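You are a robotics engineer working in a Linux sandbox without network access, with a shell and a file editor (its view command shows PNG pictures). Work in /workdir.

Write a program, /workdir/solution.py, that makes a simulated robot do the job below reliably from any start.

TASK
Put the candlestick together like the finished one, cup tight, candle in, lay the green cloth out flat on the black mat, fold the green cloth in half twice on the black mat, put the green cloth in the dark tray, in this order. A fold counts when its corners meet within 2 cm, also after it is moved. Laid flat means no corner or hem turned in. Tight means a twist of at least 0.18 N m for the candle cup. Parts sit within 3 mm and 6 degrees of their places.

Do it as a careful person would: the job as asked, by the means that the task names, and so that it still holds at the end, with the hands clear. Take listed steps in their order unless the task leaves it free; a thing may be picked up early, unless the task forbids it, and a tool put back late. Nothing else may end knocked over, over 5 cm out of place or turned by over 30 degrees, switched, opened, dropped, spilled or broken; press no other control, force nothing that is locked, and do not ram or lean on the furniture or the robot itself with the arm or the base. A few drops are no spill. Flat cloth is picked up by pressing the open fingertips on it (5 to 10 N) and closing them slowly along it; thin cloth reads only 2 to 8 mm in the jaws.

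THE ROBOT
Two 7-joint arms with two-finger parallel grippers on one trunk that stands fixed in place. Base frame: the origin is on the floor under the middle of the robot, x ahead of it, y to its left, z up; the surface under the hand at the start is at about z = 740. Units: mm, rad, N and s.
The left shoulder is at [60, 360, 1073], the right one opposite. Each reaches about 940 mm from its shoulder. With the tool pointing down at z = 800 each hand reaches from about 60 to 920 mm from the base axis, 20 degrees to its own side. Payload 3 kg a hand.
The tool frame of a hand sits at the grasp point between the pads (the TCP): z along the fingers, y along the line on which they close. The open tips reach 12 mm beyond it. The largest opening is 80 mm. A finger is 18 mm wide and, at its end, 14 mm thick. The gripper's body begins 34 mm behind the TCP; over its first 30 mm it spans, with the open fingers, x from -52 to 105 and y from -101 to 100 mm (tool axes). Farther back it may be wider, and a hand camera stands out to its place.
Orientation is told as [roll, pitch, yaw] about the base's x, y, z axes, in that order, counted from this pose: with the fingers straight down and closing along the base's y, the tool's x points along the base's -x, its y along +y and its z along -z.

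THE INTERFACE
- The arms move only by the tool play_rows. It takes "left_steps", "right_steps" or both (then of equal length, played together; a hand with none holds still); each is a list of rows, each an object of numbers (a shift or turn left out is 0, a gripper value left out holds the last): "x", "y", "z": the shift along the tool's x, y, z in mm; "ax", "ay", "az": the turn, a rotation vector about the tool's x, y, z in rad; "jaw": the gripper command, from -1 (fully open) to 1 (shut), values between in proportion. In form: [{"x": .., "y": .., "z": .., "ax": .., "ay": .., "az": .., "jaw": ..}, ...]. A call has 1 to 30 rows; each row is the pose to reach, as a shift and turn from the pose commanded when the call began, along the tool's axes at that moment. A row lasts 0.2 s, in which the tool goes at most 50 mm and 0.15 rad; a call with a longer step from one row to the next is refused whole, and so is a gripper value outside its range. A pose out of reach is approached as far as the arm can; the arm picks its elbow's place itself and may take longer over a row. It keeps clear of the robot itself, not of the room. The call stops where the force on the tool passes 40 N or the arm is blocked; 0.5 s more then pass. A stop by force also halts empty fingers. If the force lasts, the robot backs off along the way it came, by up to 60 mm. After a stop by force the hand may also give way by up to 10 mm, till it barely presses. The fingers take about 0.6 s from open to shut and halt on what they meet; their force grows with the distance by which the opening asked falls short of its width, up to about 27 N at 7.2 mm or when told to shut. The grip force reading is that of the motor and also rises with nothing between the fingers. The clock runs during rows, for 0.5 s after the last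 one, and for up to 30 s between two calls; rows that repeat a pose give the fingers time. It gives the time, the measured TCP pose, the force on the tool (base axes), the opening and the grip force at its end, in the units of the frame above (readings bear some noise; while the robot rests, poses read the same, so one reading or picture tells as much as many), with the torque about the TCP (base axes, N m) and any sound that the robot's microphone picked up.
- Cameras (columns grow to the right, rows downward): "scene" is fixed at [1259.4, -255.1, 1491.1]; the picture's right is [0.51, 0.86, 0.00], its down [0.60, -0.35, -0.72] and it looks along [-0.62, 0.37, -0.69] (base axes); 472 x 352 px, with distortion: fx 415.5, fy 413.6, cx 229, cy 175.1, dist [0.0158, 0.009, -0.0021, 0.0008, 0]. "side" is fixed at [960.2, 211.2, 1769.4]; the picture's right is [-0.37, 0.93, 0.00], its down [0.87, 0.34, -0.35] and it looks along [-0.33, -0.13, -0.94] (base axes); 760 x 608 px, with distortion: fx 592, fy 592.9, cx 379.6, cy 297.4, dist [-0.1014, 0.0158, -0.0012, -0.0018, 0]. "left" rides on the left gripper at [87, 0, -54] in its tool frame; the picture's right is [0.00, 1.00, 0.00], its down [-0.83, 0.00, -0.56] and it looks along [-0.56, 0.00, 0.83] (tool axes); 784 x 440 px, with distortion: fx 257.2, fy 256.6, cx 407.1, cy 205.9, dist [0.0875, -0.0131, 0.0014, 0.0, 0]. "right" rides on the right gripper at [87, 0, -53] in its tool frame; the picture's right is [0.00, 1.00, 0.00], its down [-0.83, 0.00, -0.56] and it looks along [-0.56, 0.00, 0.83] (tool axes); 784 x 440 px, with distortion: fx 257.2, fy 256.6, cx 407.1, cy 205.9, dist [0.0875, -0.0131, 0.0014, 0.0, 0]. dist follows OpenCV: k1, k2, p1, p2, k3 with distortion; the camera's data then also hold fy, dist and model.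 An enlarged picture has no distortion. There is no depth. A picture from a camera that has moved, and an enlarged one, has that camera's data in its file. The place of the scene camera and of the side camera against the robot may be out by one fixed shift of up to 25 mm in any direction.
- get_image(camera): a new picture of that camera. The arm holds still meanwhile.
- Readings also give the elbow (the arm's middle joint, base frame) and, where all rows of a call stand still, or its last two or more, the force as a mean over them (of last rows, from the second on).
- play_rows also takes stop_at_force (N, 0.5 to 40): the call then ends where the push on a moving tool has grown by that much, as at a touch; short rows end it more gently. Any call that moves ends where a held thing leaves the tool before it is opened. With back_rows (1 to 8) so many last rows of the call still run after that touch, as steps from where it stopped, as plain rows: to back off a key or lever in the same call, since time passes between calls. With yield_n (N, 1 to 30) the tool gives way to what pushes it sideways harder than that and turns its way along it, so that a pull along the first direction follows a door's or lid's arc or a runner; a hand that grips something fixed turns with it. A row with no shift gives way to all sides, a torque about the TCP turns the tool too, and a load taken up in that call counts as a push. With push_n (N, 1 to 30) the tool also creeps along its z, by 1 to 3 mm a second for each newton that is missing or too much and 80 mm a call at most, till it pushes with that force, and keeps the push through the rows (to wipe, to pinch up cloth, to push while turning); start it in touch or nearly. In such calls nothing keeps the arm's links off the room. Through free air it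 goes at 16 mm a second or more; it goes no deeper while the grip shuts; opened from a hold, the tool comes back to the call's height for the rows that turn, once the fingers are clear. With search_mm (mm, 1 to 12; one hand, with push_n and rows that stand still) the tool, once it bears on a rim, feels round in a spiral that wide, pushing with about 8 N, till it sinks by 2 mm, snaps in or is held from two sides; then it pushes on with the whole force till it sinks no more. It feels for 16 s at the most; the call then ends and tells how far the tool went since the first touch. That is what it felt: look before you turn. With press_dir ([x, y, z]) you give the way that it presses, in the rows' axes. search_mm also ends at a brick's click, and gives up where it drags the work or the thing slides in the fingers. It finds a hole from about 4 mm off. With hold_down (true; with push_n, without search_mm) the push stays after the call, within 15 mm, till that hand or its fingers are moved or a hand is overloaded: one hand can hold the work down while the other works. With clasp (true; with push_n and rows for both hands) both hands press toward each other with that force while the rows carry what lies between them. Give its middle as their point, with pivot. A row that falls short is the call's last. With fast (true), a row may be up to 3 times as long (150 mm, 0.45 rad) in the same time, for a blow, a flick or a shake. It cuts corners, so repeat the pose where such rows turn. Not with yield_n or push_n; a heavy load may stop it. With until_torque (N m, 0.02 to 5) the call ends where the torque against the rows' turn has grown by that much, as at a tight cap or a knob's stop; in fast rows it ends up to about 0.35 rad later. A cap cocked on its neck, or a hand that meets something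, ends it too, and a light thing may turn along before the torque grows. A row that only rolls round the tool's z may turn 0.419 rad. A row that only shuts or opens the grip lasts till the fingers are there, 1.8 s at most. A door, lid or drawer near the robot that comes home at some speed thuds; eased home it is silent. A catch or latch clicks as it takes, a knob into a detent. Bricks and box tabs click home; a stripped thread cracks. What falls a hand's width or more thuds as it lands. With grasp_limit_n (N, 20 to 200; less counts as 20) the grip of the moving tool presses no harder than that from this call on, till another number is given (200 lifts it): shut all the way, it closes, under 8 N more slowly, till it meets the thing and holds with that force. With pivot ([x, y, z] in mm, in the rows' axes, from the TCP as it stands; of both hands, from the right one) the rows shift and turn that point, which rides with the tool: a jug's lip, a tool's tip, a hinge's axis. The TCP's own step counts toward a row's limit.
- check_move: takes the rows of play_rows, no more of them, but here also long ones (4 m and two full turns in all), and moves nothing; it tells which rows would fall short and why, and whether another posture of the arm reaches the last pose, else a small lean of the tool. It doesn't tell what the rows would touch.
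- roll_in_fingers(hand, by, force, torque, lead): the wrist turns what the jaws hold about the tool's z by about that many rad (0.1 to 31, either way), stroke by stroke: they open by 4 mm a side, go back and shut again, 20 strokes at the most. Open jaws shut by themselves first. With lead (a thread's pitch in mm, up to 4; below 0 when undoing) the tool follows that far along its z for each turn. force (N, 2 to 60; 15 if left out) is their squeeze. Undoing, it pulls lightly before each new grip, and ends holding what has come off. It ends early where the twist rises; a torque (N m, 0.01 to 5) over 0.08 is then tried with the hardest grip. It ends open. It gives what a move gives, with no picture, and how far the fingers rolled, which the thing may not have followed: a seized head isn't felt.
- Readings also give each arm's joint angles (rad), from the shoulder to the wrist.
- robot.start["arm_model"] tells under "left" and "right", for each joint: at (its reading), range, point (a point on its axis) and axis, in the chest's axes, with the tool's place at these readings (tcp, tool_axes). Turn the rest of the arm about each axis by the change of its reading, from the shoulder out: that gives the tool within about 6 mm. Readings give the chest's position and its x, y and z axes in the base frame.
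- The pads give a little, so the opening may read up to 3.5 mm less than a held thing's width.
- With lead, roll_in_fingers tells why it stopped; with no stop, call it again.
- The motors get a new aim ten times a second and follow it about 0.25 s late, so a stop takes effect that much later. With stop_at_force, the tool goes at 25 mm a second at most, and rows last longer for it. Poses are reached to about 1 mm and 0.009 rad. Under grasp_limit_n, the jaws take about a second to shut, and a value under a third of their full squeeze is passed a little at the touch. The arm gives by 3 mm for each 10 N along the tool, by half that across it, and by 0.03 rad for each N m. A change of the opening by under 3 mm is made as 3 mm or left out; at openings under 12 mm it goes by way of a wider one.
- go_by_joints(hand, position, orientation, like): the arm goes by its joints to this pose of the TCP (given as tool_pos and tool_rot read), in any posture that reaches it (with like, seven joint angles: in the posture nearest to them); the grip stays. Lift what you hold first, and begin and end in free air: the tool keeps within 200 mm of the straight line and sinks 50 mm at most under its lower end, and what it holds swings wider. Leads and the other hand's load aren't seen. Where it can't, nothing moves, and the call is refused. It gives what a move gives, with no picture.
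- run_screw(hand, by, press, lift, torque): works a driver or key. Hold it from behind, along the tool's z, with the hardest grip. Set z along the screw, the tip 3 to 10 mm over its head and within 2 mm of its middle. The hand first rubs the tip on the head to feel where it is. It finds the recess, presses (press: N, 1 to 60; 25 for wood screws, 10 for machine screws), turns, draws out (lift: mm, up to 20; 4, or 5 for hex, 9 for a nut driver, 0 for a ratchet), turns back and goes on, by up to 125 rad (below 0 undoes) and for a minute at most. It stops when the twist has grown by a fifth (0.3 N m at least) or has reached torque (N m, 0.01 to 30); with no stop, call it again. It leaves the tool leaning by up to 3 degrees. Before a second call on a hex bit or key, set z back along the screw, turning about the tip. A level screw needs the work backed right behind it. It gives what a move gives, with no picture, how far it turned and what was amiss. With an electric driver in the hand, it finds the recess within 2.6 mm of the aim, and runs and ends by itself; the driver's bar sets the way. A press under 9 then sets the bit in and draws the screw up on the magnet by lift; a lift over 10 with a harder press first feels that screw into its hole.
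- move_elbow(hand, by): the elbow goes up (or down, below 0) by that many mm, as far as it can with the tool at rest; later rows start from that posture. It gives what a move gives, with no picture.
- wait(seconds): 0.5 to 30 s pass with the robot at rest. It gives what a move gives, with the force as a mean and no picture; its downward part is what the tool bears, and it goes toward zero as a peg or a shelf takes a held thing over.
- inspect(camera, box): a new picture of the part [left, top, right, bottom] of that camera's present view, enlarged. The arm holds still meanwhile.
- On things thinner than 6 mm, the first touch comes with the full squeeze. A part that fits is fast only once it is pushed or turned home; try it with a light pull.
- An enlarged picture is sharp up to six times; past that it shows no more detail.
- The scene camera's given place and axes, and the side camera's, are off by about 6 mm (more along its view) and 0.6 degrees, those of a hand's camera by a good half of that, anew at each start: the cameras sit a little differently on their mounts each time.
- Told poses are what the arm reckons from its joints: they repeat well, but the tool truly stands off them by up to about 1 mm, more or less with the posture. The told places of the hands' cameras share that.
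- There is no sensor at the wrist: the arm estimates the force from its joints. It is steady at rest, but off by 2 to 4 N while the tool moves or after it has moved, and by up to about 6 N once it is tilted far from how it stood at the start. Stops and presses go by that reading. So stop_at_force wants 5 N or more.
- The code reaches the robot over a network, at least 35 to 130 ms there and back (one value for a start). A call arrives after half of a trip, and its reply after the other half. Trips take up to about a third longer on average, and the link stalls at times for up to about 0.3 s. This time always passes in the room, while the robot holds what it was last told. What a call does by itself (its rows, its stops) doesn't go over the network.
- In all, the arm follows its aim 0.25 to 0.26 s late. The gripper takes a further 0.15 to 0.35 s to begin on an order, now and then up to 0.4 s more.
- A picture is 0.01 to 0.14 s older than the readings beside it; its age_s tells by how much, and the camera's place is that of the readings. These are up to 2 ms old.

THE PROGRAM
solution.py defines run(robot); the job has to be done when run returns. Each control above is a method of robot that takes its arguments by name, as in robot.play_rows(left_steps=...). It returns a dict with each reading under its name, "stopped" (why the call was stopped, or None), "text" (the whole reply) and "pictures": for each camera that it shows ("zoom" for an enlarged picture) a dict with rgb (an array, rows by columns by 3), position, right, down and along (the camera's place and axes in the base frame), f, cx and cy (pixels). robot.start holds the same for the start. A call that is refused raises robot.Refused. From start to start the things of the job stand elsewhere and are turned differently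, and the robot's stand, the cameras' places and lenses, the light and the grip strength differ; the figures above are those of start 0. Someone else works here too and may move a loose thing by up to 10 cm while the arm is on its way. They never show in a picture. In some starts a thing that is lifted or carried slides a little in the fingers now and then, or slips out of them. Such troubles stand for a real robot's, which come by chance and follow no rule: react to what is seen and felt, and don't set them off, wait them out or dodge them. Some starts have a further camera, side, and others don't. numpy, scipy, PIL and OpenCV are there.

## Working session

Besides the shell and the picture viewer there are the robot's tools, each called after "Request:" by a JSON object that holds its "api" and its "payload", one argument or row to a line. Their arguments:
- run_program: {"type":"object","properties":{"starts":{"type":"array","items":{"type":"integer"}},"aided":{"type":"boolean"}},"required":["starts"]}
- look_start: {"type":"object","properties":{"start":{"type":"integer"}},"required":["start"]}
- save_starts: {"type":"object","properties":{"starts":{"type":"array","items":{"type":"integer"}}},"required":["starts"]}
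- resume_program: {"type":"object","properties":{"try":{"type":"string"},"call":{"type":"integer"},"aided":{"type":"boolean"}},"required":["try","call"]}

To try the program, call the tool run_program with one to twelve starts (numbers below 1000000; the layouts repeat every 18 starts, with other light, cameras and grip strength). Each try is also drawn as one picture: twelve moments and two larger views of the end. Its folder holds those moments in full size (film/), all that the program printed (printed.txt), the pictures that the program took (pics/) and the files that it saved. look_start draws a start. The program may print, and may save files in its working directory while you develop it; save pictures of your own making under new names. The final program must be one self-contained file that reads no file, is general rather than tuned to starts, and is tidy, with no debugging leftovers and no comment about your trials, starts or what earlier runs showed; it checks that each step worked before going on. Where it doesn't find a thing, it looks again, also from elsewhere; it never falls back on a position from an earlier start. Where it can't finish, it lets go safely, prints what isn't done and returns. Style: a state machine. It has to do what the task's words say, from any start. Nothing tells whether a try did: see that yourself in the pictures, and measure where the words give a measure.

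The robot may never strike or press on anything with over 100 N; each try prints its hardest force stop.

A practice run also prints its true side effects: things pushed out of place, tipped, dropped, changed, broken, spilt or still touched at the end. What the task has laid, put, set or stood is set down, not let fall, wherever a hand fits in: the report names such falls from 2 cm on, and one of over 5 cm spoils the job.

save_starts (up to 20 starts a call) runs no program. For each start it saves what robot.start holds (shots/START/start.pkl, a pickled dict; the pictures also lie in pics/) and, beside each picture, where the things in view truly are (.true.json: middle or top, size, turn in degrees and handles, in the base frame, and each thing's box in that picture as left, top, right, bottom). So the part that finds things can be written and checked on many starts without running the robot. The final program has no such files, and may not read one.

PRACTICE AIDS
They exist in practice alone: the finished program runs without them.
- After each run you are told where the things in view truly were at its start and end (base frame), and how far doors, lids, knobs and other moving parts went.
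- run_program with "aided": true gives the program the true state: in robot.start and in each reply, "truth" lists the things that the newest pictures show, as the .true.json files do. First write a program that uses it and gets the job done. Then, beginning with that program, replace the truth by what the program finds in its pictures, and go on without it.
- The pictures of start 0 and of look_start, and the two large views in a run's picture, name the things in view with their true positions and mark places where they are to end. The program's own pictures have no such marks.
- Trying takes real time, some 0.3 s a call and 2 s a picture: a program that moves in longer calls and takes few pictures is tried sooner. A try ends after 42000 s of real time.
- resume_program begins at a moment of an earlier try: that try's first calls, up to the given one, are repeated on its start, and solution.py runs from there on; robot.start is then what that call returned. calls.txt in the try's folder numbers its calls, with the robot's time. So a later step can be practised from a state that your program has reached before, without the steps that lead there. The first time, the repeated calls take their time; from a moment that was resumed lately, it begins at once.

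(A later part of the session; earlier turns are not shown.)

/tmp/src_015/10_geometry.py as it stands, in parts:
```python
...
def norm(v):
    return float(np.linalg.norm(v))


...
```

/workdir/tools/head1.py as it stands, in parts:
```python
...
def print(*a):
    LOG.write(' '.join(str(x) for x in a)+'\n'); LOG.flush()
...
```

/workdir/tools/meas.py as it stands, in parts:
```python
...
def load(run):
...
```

View /workdir/view/a.png

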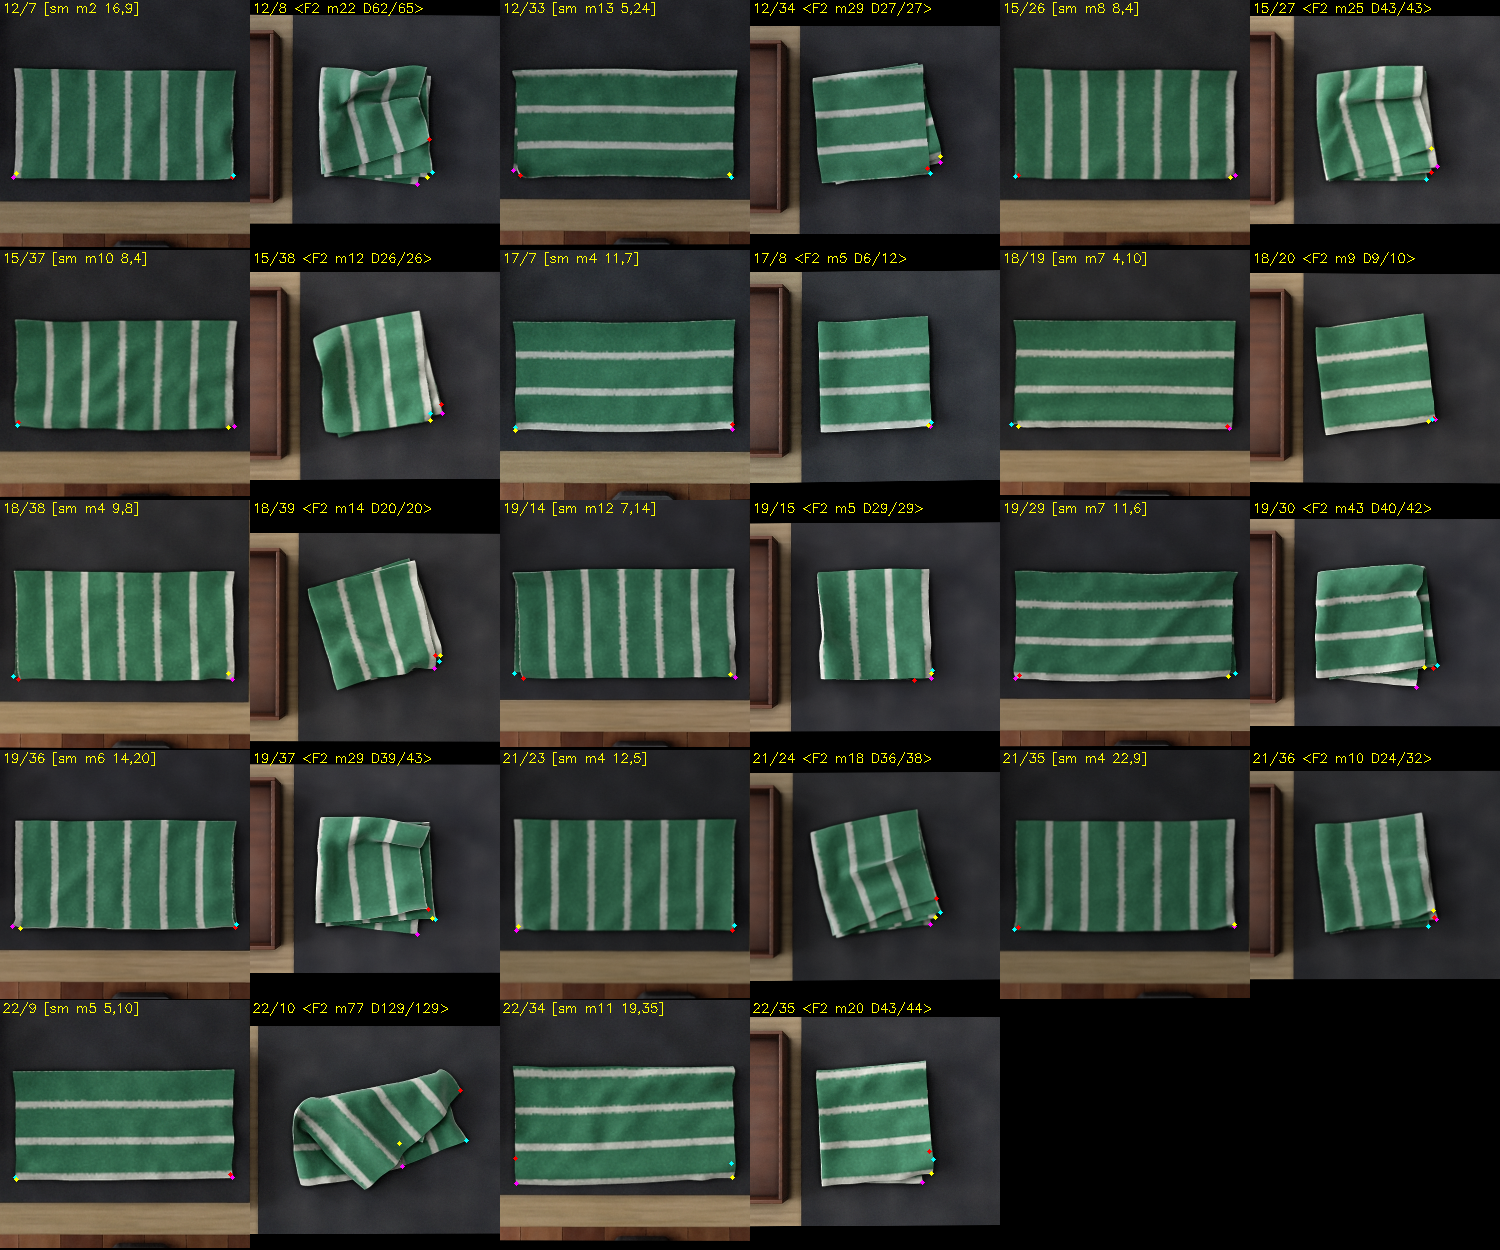

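```bash
cd /workdir; cat > /tmp/sm.py <<'E'
import sys; sys.path.insert(0,'/workdir/tools')
from meas import *
for k,ev in load('021').items():
    ms=[m for m in ev if not isinstance(m,str)]
    rows=[]
    for a,b in zip(ms,ms[1:]):
        if b['label']=='smooth' and a['folds']==0:
            ca,cb=np.array(a['corners']),np.array(b['corners']); P=np.array(a['pts'])
            o=[np.argmin(np.linalg.norm(ca[:,:2]-p,axis=1)) for p in P]
            rows.append(a['label'][:2]+' '+' '.join(f"{i}:z{ca[i,2]-742:.0f}>{cb[i,2]-742:.0f},d{np.linalg.norm(ca[i,:2]-p):.0f}>{np.linalg.norm(cb[i,:2]-p):.0f}".ljust(17) for i,p in zip(o,P)))
    if rows: print(k,'\n   '.join(rows))
E
python /tmp/sm.py; python tools/pics.py 021 "(k==20 and 1<=i<=8) or (k==17 and 14<=i<=21) or (k==22 and 17<=i<=24)" 185 8 200
```

```text
12 to 1:z28>15,d16>8    2:z1>1,d0>2       3:z9>9,d8>6       0:z10>9,d4>4     
   aw 3:z1>1,d5>4       2:z11>8,d3>3      1:z1>1,d11>8      0:z1>1,d3>4      
   to 3:z1>1,d13>10     2:z7>5,d1>9       1:z1>1,d33>47     0:z1>1,d4>30     
   aw 3:z1>1,d3>4       2:z11>12,d3>3     1:z1>1,d23>22     0:z1>1,d2>1      
   to 3:z1>1,d18>14     2:z11>9,d3>6      1:z1>1,d26>28     0:z1>1,d8>10     
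   aw 3:z1>1,d5>4       2:z12>12,d2>3     1:z1>1,d24>22     0:z1>1,d3>3      
   to 3:z1>1,d16>12     2:z12>8,d2>2      1:z1>1,d29>29     0:z1>1,d0>3      
   aw 2:z1>1,d1>6       3:z20>20,d14>15   0:z15>14,d7>9     1:z14>21,d27>18  
   to 2:z5>1,d3>14      3:z20>19,d14>7    0:z15>15,d6>4     1:z17>18,d19>10  
15 to 3:z1>1,d3>6       0:z4>4,d3>1       1:z29>19,d19>9    2:z1>1,d4>3      
   to 0:z1>1,d2>15      3:z11>6,d9>30     2:z16>14,d8>28    1:z1>1,d26>4     
   aw 3:z1>1,d5>5       0:z17>16,d9>6     1:z9>9,d34>29     2:z1>1,d1>1      
   to 3:z1>1,d9>3       0:z16>16,d8>7     1:z10>10,d30>29   2:z1>1,d2>1      
   aw 0:z1>1,d1>2       3:z10>9,d16>14    2:z15>13,d10>7    1:z1>1,d4>5      
   to 0:z1>1,d2>1       3:z9>9,d15>21     2:z14>12,d9>15    1:z1>1,d21>16    
   aw 3:z1>1,d12>5      0:z16>15,d8>5     1:z14>21,d32>21   2:z1>1,d2>3      
   aw 3:z1>1,d9>5       0:z16>16,d8>4     1:z19>19,d19>15   2:z1>1,d3>5      
17 aw 0:z9>8,d5>3       1:z5>5,d4>4       2:z1>1,d1>2       3:z5>5,d2>1      
18 to 1:z1>1,d7>5       0:z4>-1,d2>18     3:z1>1,d3>20      2:z4>4,d2>20     
   aw 0:z4>4,d2>2       1:z23>22,d13>12   2:z1>1,d1>2       3:z6>5,d2>2      
   to 1:z1>1,d7>7       0:z3>2,d1>11      3:z1>1,d4>13      2:z1>1,d1>13     
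   to 0:z1>1,d2>3       1:z19>16,d10>8    2:z16>14,d6>3     3:z2>1,d11>7     
   to 3:z2>6,d7>5       0:z16>11,d7>3     1:z18>16,d11>6    2:z1>1,d10>9     
   aw 0:z1>1,d2>3       3:z7>7,d3>5       2:z11>11,d4>3     1:z1>1,d3>4      
19 to 1:z1>1,d4>4       0:z1>1,d3>4       3:z1>1,d4>5       2:z10>7,d4>2     
   to 0:z1>1,d4>4       3:z2>2,d3>4       2:z6>6,d3>3       1:z1>1,d4>3      
   aw 3:z1>1,d6>5       2:z7>7,d7>9       1:z13>11,d9>4     0:z1>1,d2>2      
   to 1:z16>13,d5>3     2:z8>3,d1>2       3:z14>13,d6>6     0:z15>17,d9>7    
21 to 0:z8>6,d4>2       1:z18>18,d8>10    2:z19>1,d24>28    3:z12>16,d22>10  
   to 2:z1>1,d2>16      1:z1>1,d5>16      0:z18>9,d6>21     3:z1>1,d26>7     
   aw 1:z7>7,d2>2       2:z18>18,d2>2     3:z14>18,d24>13   0:z3>2,d2>1      
   aw 3:z21>16,d19>11   0:z16>15,d3>3     1:z16>15,d3>3     2:z8>7,d5>5      
22 to 0:z10>5,d6>5      1:z23>16,d9>4     2:z19>13,d2>3     3:z14>9,d8>6     
   aw 3:z6>3,d13>3      2:z10>10,d8>8     1:z12>8,d10>7     0:z1>1,d1>2      
   to 2:z9>1,d5>7       3:z22>25,d35>18   0:z14>14,d4>6     1:z1>1,d15>13    
   aw 3:z3>2,d6>7       2:z9>9,d4>6       1:z11>5,d15>8     0:z1>1,d2>6      
   to 3:z1>1,d20>21     2:z8>6,d2>3       1:z11>9,d13>10    0:z1>1,d16>16    
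```

View /workdir/view/a.png

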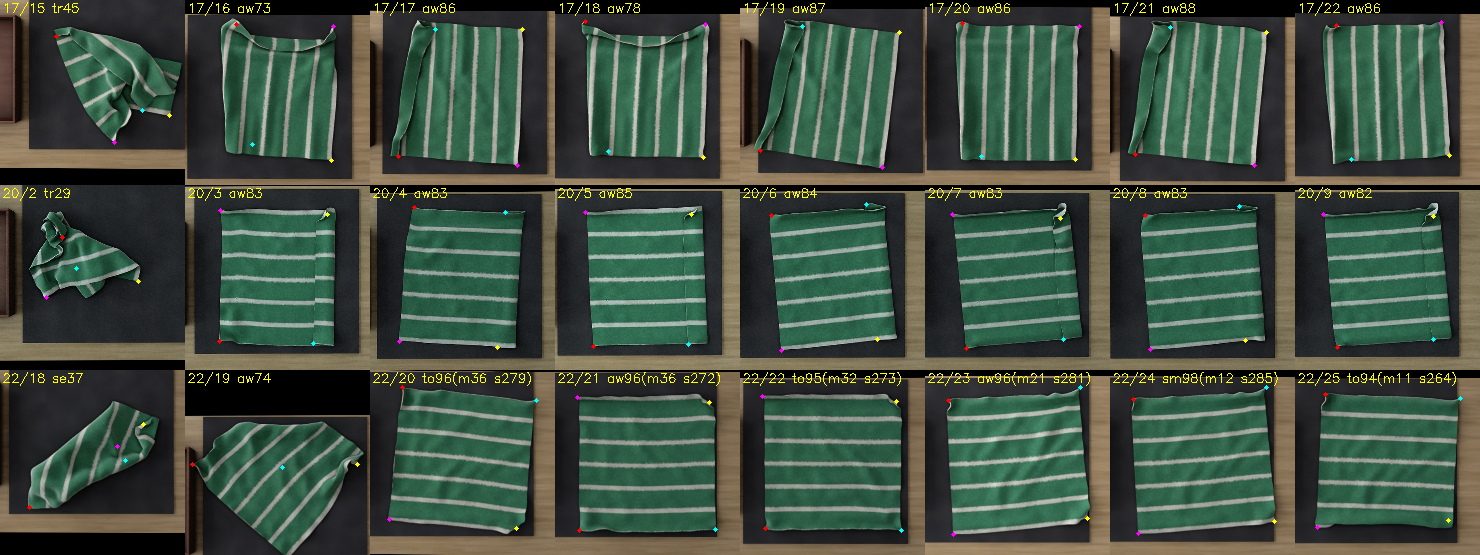

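```bash
cd /workdir; ls; ls src dev tools; wc -l src/*.py; ls runs 2>/dev/null | tail -30
```

```text
dev
pics
runs
shots
solution.py
src
start0
tools
view
dev:
bench1.py
cloth1.py
cloth2.py
cloth3.py
dbg.py
full.py
lib.py
pinch1.py
r1.py
r2.py
r3.py
r4.py
res.py
states.py
stick1.py
stick2.py

src:
00_head.py
10_geometry.py
20_arms.py
30_table.py
40_parts.py
50_bench.py
60_candlestick.py
70_cloth.py
90_job.py

tools:
build.py
cam.py
dry_cloth2.py
dry_cloth4.py
dry_cloth5.py
dry_grasps.py
dry_job.py
dry_stick.py
fake.py
fake2.py
fake3.py
grasps.py
head0.py
head1.py
hems.py
lg.py
meas.py
mont.py
off.py
pick.py
pics.py
reach.py
sel.py
seq.py
snaps.py
states.py
sub.py
tops.py
truth.py
    42 src/00_head.py
   290 src/10_geometry.py
   189 src/20_arms.py
   291 src/30_table.py
   201 src/40_parts.py
   216 src/50_bench.py
   499 src/60_candlestick.py
   441 src/70_cloth.py
   217 src/90_job.py
  2386 total
015_start8
015_start9
016_start0
016_start1
016_start10
016_start11
016_start2
016_start3
016_start4
016_start5
016_start6
016_start7
016_start8
016_start9
017_start0
018_start0
019_start0
020_start0
021_start12
021_start13
021_start14
021_start15
021_start16
021_start17
021_start18
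021_start19
021_start20
021_start21
021_start22
021_start23
```

```bash
cd /workdir; cat src/00_head.py src/10_geometry.py src/20_arms.py
```

```text
"""Put a candlestick together, then spread, fold and put away a cloth.

Lengths are in mm, angles in rad, all in the robot's base frame.  The file holds, in this order: poses and
cameras, the arms, seeing the table, keeping clear of things, the candlestick, the cloth, and the state machine.
"""
import collections
import contextlib
import dataclasses
import enum
import functools
import itertools
import math
from dataclasses import dataclass

import cv2
import numpy as np
from scipy import ndimage
from scipy.optimize import least_squares, linear_sum_assignment
from scipy.spatial import ConvexHull, KDTree
from scipy.spatial.transform import Rotation
from scipy.stats import siegelslopes

HANDS = ("left", "right")
SHOULDER = {"left": np.array([60.0, 360.0, 1073.0]), "right": np.array([60.0, -360.0, 1073.0])}
YAW_RANGE = {"left": (-3.35, 1.80), "right": (-1.80, 3.35)}  # about the way from the shoulder to the hand
ARM_SPAN = 719.0  # shoulder to wrist, stretched out
UPPER_ARM, FOREARM = 327.0, 393.0
WRIST_BACK, WRIST_ASIDE = 207.0, 88.0  # the wrist joint, from the TCP
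TIP = 12.0  # the fingertips reach this far beyond the TCP
TABLE_GUESS = 740.0
MAT_THICKNESS = 2.0
TRAY_RIM, TRAY_FLOOR = 25.0, 5.0
CLOTH_SIDE, STRIPE_PITCH, STRIPE_WIDTH = 292.0, 48.7, 9.5
UP = np.array([0.0, 0.0, 1.0])
SQUARE = np.array([[-1.0, -1.0, 0.0], [1.0, -1.0, 0.0], [1.0, 1.0, 0.0], [-1.0, 1.0, 0.0]])
FINGERS_DOWN = np.diag([-1.0, 1.0, -1.0])


class Setback(Exception):
    """A step did not work; the state machine looks again and tries anew."""


# ---------------------------------------------------------------------------------------------------------------
# Poses and cameras
# ---------------------------------------------------------------------------------------------------------------

def norm(v):
    return float(np.linalg.norm(v))


def unit(v):
    return np.asarray(v, float) / max(norm(v), 1e-9)


def way(angle):
    return np.array([math.cos(angle), math.sin(angle)])


def angle_of(v):
    return math.atan2(v[1], v[0])


def wrap(angle, period=2 * math.pi):
    return (angle + period / 2) % period - period / 2


def left_of(v):
    return np.array([-v[1], v[0]])


def at(xy, z):
    """Points of the plane, put at a height."""
    xy = np.asarray(xy, float)[..., :2]
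    return np.concatenate([xy, np.broadcast_to(np.asarray(z, float)[..., None], xy.shape[:-1] + (1,))], -1)


def lean_turn(lean):
    return Rotation.from_rotvec([lean[1], -lean[0], 0.0]).as_matrix()


class Pose:
    """A tool pose: the TCP, the yaw (not wrapped) and the lean, a level vector toward which the fingers point."""

    def __init__(self, point, yaw=0.0, lean=(0.0, 0.0)):
        self.point = np.array(point, float)
        self.yaw = float(yaw)
        self.lean = np.array(lean, float)
        self.axes = lean_turn(self.lean) @ Rotation.from_euler("z", self.yaw).as_matrix() @ FINGERS_DOWN

    @classmethod
    def from_axes(cls, point, axes, yaw_near):
        lean = unit(axes[:2, 2]) * math.atan2(norm(axes[:2, 2]), -axes[2, 2])
        upright = lean_turn(lean).T @ axes @ FINGERS_DOWN
        return cls(point, yaw_near + wrap(angle_of(upright[:2, 0]) - yaw_near), lean)

    def to(self, point):
        return Pose(point, self.yaw, self.lean)

    def moved(self, shift):
        return self.to(self.point + shift)

    def at_height(self, z):
        return self.to(at(self.point, z))

    def turned(self, angle):
        return Pose(self.point, self.yaw + angle, self.lean)

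    def swung(self, angle):
        """Turned about the vertical, lean and all."""
        return Pose(self.point, self.yaw + angle, norm(self.lean) * way(angle_of(self.lean) + angle))

    def blend(self, other, share):
        pairs = ((self.point, other.point), (self.yaw, other.yaw), (self.lean, other.lean))
        return Pose(*(a + share * (b - a) for a, b in pairs))

    def angle_to(self, other):
        return abs(other.yaw - self.yaw) + norm(other.lean - self.lean)

    def place(self, points):
        """Tool coordinates to base coordinates."""
        return self.point + np.asarray(points) @ self.axes.T


def heading(hand, point):
    return angle_of(np.asarray(point)[:2] - SHOULDER[hand][:2])


def wrist_of(hand, pose):
    along = pose.axes[:, 2]
    back = pose.point - WRIST_BACK * along
    home = SHOULDER[hand] - back
    return back + WRIST_ASIDE * unit(home - (home @ along) * along)


def reach_left(hand, pose):
    """How much farther the arm could stretch in this pose."""
    return ARM_SPAN - norm(wrist_of(hand, pose) - SHOULDER[hand])


def yaw_allowed(hand, pose):
    low, high = YAW_RANGE[hand]
    return low <= pose.yaw - heading(hand, pose.point) <= high


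def drawn_in(hand, pose, spare=4.0):
    """The pose, moved level toward the shoulder as far as the reach demands."""
    inward = at(-3.0 * way(heading(hand, pose.point)), 0.0)
    nearer = (pose.moved(count * inward) for count in range(100))
    return next((pose for pose in nearer if reach_left(hand, pose) >= spare), pose)


def within_reach(hand, point, yaw, spare=8.0, most=0.7):
    """The pose at this point that leans outward no more than the reach demands, or None."""
    for tilt in np.arange(0.0, most + 1e-6, 0.025):
        pose = Pose(point, yaw, tilt * way(heading(hand, point)))
        if reach_left(hand, pose) >= spare:
            return pose
    return None


class View:
    """A picture with the camera that took it."""

    def __init__(self, picture, camera):
        self.camera = camera
        self.rgb = np.ascontiguousarray(picture["rgb"], np.uint8)
        self.told_position = np.array(picture["position"], float)
        told = np.array([picture["right"], picture["down"], picture["along"]], float).T
        self.told_axes = Rotation.from_matrix(told).as_matrix()
        self.focal = np.array([picture["f"], picture.get("fy", picture["f"])], float)
        self.middle = np.array([picture["cx"], picture["cy"]], float)
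        self.dist = np.array(picture.get("dist", np.zeros(5)), float)
        self.size = np.array(self.rgb.shape[1::-1])
        self.hidden = np.zeros(self.rgb.shape[:2], np.uint8)
        self.correct(np.zeros(6))

    def hsv(self):
        """Hue (degrees, red in the middle of -60 to 300), saturation and value of each pixel."""
        smooth = cv2.GaussianBlur(self.rgb.astype(np.float32) / 255, (0, 0), 0.8)
        hue, saturation, value = cv2.split(cv2.cvtColor(smooth, cv2.COLOR_RGB2HSV))
        return (hue + 60) % 360 - 60, saturation, value

    def tint(self):
        """Green over red, blue over green and the green itself, each as a share of the table top's."""
        red, green, blue = cv2.split(cv2.GaussianBlur(self.rgb.astype(np.float32), (0, 0), 0.7) + 2.0)
        maps = green / red, blue / green, green
        wood = (np.abs(maps[0] - 0.86) < 0.1) & (np.abs(maps[1] - 0.76) < 0.14) & (red > 60)
        usual = [np.median(values[wood]) for values in maps] if wood.mean() > 0.05 else (0.86, 0.76, 120.0)
        return tuple(values / level for values, level in zip(maps, usual))

    def paint(self, mask, points, value=1):
        """Draw a convex solid into a mask of this picture."""
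        pixels = self.project(points)
        pixels = pixels[pixels[:, 0] > -1e4]
        if len(pixels) > 2:
            cv2.fillConvexPoly(mask, cv2.convexHull(np.round(pixels * 16).astype(np.int32)), value, shift=4)
        return mask

    def correct(self, error):
        """Allow for the camera's seat on its mount: a shift and a turn, in the camera's axes."""
        self.position = self.told_position + self.told_axes @ error[:3]
        self.axes = self.told_axes @ Rotation.from_rotvec(error[3:]).as_matrix()
        return self

    def project(self, points):
        """Pixels of points; those behind or far beside the camera land outside the picture."""
        local = (np.asarray(points, float) - self.position) @ self.axes
        depth = np.maximum(local[..., 2], 1e-3)
        x, y = local[..., 0] / depth, local[..., 1] / depth
        r2 = x * x + y * y
        k1, k2, p1, p2, k3 = self.dist
        gain = 1 + r2 * (k1 + r2 * (k2 + r2 * k3))
        bent = np.stack([x * gain + 2 * p1 * x * y + p2 * (r2 + 2 * x * x),
                         y * gain + p1 * (r2 + 2 * y * y) + 2 * p2 * x * y], -1)
        return np.where((r2 < 4.0)[..., None], bent * self.focal + self.middle, -1e4)

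    def sees(self, points, border=2.0):
        """Which points lie in the picture and not behind a hand."""
        pixels = self.project(points)
        inside = np.all((pixels >= border) & (pixels <= self.size - 1 - border), -1)
        index = np.clip(pixels, 0, self.size - 1).astype(int)
        return inside & (self.hidden[index[..., 1], index[..., 0]] == 0)

    def on_plane(self, pixels, z):
        """Where the rays through these pixels meet the level plane at z."""
        flat = (np.asarray(pixels, float).reshape(-1, 1, 2) - self.middle) / self.focal
        flat = cv2.undistortPoints(flat, np.eye(3), self.dist).reshape(-1, 2)
        rays = at(flat, 1.0) @ self.axes.T
        return self.position + rays * ((z - self.position[2]) / np.minimum(rays[:, 2], -1e-3))[:, None]

    def sample(self, points, image=None):
        """The picture's values (or those of a map made from it) at a 2-D array of points."""
        pixels = self.project(points).astype(np.float32)
        image = self.rgb if image is None else np.asarray(image, np.float32)
        return cv2.remap(image, pixels[..., 0], pixels[..., 1], cv2.INTER_LINEAR)


class Grid:
    """A patch of the table as an array: rows along x, columns along y."""

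    def __init__(self, low, high, cell):
        self.low, self.cell = np.array(low, float), cell
        steps = [np.arange(a, b, cell) for a, b in zip(low, high)]
        self.xy = np.stack(np.meshgrid(*steps, indexing="ij"), -1)
        self.shape = self.xy.shape[:2]

    def lookup(self, array, points, outside=0):
        index = np.round((np.asarray(points)[..., :2] - self.low) / self.cell).astype(int)
        inside = np.all((index >= 0) & (index < self.shape), -1)
        index = np.clip(index, 0, np.array(self.shape) - 1)
        return np.where(inside, array[index[..., 0], index[..., 1]], outside)

    def outline(self, mask):
        """The points round the largest patch of a mask, anticlockwise from above."""
        contours, _ = cv2.findContours(mask.astype(np.uint8), cv2.RETR_EXTERNAL, cv2.CHAIN_APPROX_NONE)
        contour = max(contours, key=cv2.contourArea)[:, 0, ::-1].astype(np.float32)
        turning = 1 if cv2.contourArea(contour, oriented=True) > 0 else -1
        return self.low + contour[::turning].astype(float) * self.cell


@dataclass
class Rectangle:
    """A level rectangle whose first axis is the one nearest to the base's x."""
    centre: np.ndarray
    size: np.ndarray
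    yaw: float

    @classmethod
    def around(cls, points):
        centre, size, degrees = cv2.minAreaRect(np.asarray(points, np.float32))
        yaw = wrap(math.radians(degrees), math.pi / 2)
        swapped = abs(wrap(math.radians(degrees) - yaw, math.pi)) > 1.0
        return cls(np.array(centre), np.array(size[::-1] if swapped else size), yaw)

    @property
    def axes(self):
        return np.array([way(self.yaw), left_of(way(self.yaw))])

    def place(self, local):
        return self.centre + np.asarray(local, float) @ self.axes

    def local(self, points):
        return (np.asarray(points, float)[..., :2] - self.centre) @ self.axes.T

    def corners(self):
        """Near right, far right, far left, near left."""
        return self.place(np.array([[-1, -1], [1, -1], [1, 1], [-1, 1]]) * self.size / 2)

    def outside(self, points):
        """How far points lie outside (below 0: inside)."""
        return np.max(np.abs(self.local(points)) - self.size / 2, -1)


def box_corners(x, y, z):
    return np.array(list(itertools.product(x, y, z)), float)


def hand_solids(opening):
    """A hand as convex solids, each given by its corners in the tool frame; the fingers come first."""
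    half = opening / 2
    finger = np.r_[box_corners((-10, 10), (half, half + 14), (-8, TIP)),
                   box_corners((-11, 11), (half + 4, half + 29), (-34, -24))]
    ring = np.array([way(angle) for angle in np.linspace(0, 2 * math.pi, 10, endpoint=False)])
    return [finger, finger * [1, -1, 1],
            box_corners((-22, 22), (-101, 101), (-100, -34)),
            box_corners((-52, -22), (-16, 16), (-78, -43)),
            box_corners((72, 105), (-15, 15), (-78, -44)),
            box_corners((22, 80), (-8, 8), (-100, -72)),
            box_corners((-25, 25), (0, 92), (-145, -110)),
            np.r_[at(46 * ring, -100), at(55 * ring, -210)]]


@functools.cache
def hand_skin(opening):
    """Points all over each solid of a hand."""
    return [filled(corners, 9.0) for corners in hand_solids(opening)]


def filled(corners, spacing):
    """Points all over a convex solid."""
    hull = ConvexHull(corners)
    points = [corners]
    for a, b, c in corners[hull.simplices]:
        count = math.ceil(max(norm(b - a), norm(c - a), norm(c - b)) / spacing)
        shares = np.array([(i, j) for i in range(count + 1) for j in range(count + 1 - i)]) / count
        points.append(a + shares @ np.array([b - a, c - a]))
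    points = np.concatenate(points)
    return points[np.unique(np.round(points / (0.7 * spacing)), axis=0, return_index=True)[1]]


# ---------------------------------------------------------------------------------------------------------------
# The arms
# ---------------------------------------------------------------------------------------------------------------

class Arms:
    """Moves the hands through poses given in the base frame, and takes pictures."""

    ROWS_PER_CALL = 30
    TURN_PER_ROW = 0.135
    ROLL_PER_ROW = 0.38

    def __init__(self, robot):
        self.robot = robot
        self.reading = robot.start
        self.fell_short = False
        self.camera_error = {hand: np.zeros(6) for hand in HANDS}
        self.aim = {hand: self.pose(hand) for hand in HANDS}
        self.unsure = dict.fromkeys(HANDS, False)

    def pose(self, hand):
        """The measured pose; the last joint tells how far the wrist is wound up."""
        point = self.reading[hand + "_tool_pos"]
        axes = Rotation.from_euler("xyz", self.reading[hand + "_tool_rot"]).as_matrix() @ FINGERS_DOWN
        wound = self.reading[hand + "_joint angles"][6]
        return Pose.from_axes(point, axes, heading(hand, point) + (wound if hand == "left" else -wound))

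    def width(self, hand):
        return self.reading[hand + "_width"]

    def force(self, hand):
        return np.array(self.reading[hand + "_ft_force"], float)

    def twist(self, hand):
        return self.reading[hand + "_torque"][2]

    def row(self, hand, pose, width):
        start = self.aim[hand]
        shift = start.axes.T @ (pose.point - start.point)
        turn = Rotation.from_matrix(start.axes.T @ pose.axes).as_rotvec()
        if norm(pose.lean - start.lean) < 1e-9:
            turn = np.array([0.0, 0.0, start.yaw - pose.yaw])
        elif abs(pose.yaw - start.yaw) > math.pi:
            turn *= 1 - 2 * math.pi / norm(turn)
        row = dict(zip(("x", "y", "z", "ax", "ay", "az"), map(float, np.r_[shift, turn])))
        if width is not None:
            row["jaw"] = float(np.clip(1 - width / 40, -1, 1))
        return row

    def play(self, poses, widths=None, **options):
        """One call: for each hand a list of poses, one to a row, and maybe one of openings.  Tells why it stopped."""
        steps = {hand + "_steps": [self.row(hand, pose, widths[hand][i] if widths else None)
                                   for i, pose in enumerate(rows)] for hand, rows in poses.items()}
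        before = dict(self.aim)
        self.reading = self.robot.play_rows(**steps, **options)
        stopped = self.reading["stopped"]
        self.fell_short = "out of reach" in self.reading["text"]
        for hand, rows in poses.items():
            self.track_aim(hand, [before[hand]] + rows, stopped, "push_n" in options)
        return stopped

    def track_aim(self, hand, rows, stopped, pushed):
        """Rows count from the commanded pose, which is not told: follow it from the rows and the readings.

        A push leaves it deeper than the hand is; by how much shows after the next move through free air."""
        measured = self.pose(hand)
        free = norm(self.force(hand)) < 7.0
        if stopped or pushed or self.fell_short:
            self.aim[hand], self.unsure[hand] = measured, pushed and not stopped
        elif self.unsure[hand] and free and norm(rows[-1].point - rows[0].point) > 10.0:
            self.aim[hand], self.unsure[hand] = measured, False
        else:
            astray = norm(measured.point - rows[-1].point) > 4.0 or rows[-1].angle_to(measured) > 0.05
            self.aim[hand] = rows[-1].blend(measured, free * (0.6 if astray else 0.25))

    def follow(self, paths, step=40.0, width=None, rest=0, **options):
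        """Go through waypoints, both hands in step.  Tells why it stopped, or None."""
        rows = {hand: [] for hand in paths}
        here = {hand: self.aim[hand] for hand in paths}
        for leg in zip(*paths.values()):
            goals = dict(zip(paths, leg))
            count = max(self.rows_needed(here[hand], goals[hand], step) for hand in paths)
            for hand in paths:
                rows[hand] += [here[hand].blend(goals[hand], (i + 1) / count) for i in range(count)]
            here = goals
        rows = {hand: poses + poses[-1:] * rest for hand, poses in rows.items()}
        total = len(next(iter(rows.values())))
        first = 0
        while first < total:
            last = self.end_of_call(rows, first, total)
            part = {hand: poses[first:last] for hand, poses in rows.items()}
            widths = None if width is None else {hand: [width] * (last - first) for hand in paths}
            if any(self.rows_needed(self.aim[hand], part[hand][0], 46.0, 0.148) > 1 for hand in paths):
                stopped = self.follow({hand: part[hand][:1] for hand in paths}, min(step, 30.0), width, **options)
                last = first + 1
            else:
                stopped = self.play(part, widths, **options)
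            if stopped:
                return stopped
            first = last
        return None

    def rows_needed(self, start, goal, step, turn=TURN_PER_ROW):
        only_rolls = norm(goal.point - start.point) < 1e-6 and norm(goal.lean - start.lean) < 1e-9
        turns = start.angle_to(goal) / (self.ROLL_PER_ROW + 1e-6 if only_rolls else turn)
        return max(1, math.ceil(max(norm(goal.point - start.point) / step, turns) - 1e-6))

    def end_of_call(self, rows, first, total):
        """A call takes 30 rows and well under half a turn."""
        last = first + 1
        while last < min(total, first + self.ROWS_PER_CALL) and all(
                self.aim[hand].angle_to(poses[last]) < 2.9 for hand, poses in rows.items()):
            last += 1
        return last

    def can_follow(self, paths):
        """Whether the robot reckons that it can go through these waypoints."""
        rows = {hand: [] for hand in paths}
        here = {hand: self.aim[hand] for hand in paths}
        for leg in zip(*paths.values()):
            goals = dict(zip(paths, leg))
            count = max(self.rows_needed(here[hand], goals[hand], 600.0, 1.2) for hand in paths)
            for hand in paths:
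                rows[hand] += [self.row(hand, here[hand].blend(goals[hand], (i + 1) / count), None)
                               for i in range(count)]
            here = goals
        try:
            reply = self.robot.check_move(**{hand + "_steps": steps for hand, steps in rows.items()})
        except self.robot.Refused:
            return False
        return "would fall short" not in reply["text"]

    def move(self, hand, *poses, **options):
        return self.follow({hand: poses}, **options)

    def roll(self, hand, angle, per_row=ROLL_PER_ROW, **options):
        """Turn a hand about its own axis, in one call."""
        count = max(1, math.ceil(abs(angle) / per_row))
        return self.play({hand: [self.aim[hand].turned(angle * (k + 1) / count) for k in range(count)]}, **options)

    def centre(self, hand, offset, xy):
        """Bring a point that rides with the tool over a place, going by the readings."""
        for _ in range(3):
            miss = xy - self.pose(hand).place(offset)[:2]
            if norm(miss) > 0.45:
                self.move(hand, self.aim[hand].moved(at(0.85 * miss, 0.0)))

    def jaws(self, width, *hands, **options):
        """Open or shut the jaws; a call that ends early, as when soft things give, is repeated."""
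        for _ in range(4):
            if not self.play({hand: [self.aim[hand]] for hand in hands}, {hand: [width] for hand in hands}, **options):
                return

    def wait(self, seconds):
        self.reading = self.robot.wait(seconds=seconds)

    def view(self, picture, camera):
        view = View(picture, camera).correct(self.camera_error[camera])
        for hand in HANDS:
            solids = hand_skin(4 * round(self.width(hand) / 4))
            for points in solids[:3] if hand == camera else solids:
                view.paint(view.hidden, self.pose(hand).place(points))
        margin = 2 * int(view.focal[0] / 60) + 1
        view.hidden = cv2.dilate(view.hidden, np.ones((margin, margin), np.uint8))
        return view

    def look(self, camera):
        return self.view(self.robot.get_image(camera=camera)["pictures"][camera], camera)

    def lens(self, hand):
        """The hand's camera as it stands now, without a new picture."""
        start = self.robot.start
        view = View(start["pictures"][hand], hand)
        axes = Rotation.from_euler("xyz", start[hand + "_tool_rot"]).as_matrix() @ FINGERS_DOWN
        pose = self.pose(hand)
        view.told_position = pose.place(axes.T @ (view.told_position - start[hand + "_tool_pos"]))
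        view.told_axes = pose.axes @ axes.T @ view.told_axes
        return view.correct(self.camera_error[hand])

    def zoom(self, hand, points):
        """An enlarged picture from the hand's camera that takes in these points."""
        lens = self.lens(hand)
        pixels = np.clip(lens.project(points).reshape(-1, 2), 0, lens.size)
        low, high = pixels.min(0), pixels.max(0)
        size = lens.size * np.clip(np.max((high - low) / lens.size), 1 / 6, 0.95)
        corner = np.clip((low + high - size) / 2, 0, lens.size - size)
        box = [int(v) for v in np.r_[corner, corner + size]]
        return self.view(self.robot.inspect(camera=hand, box=box)["pictures"]["zoom"], hand)
```

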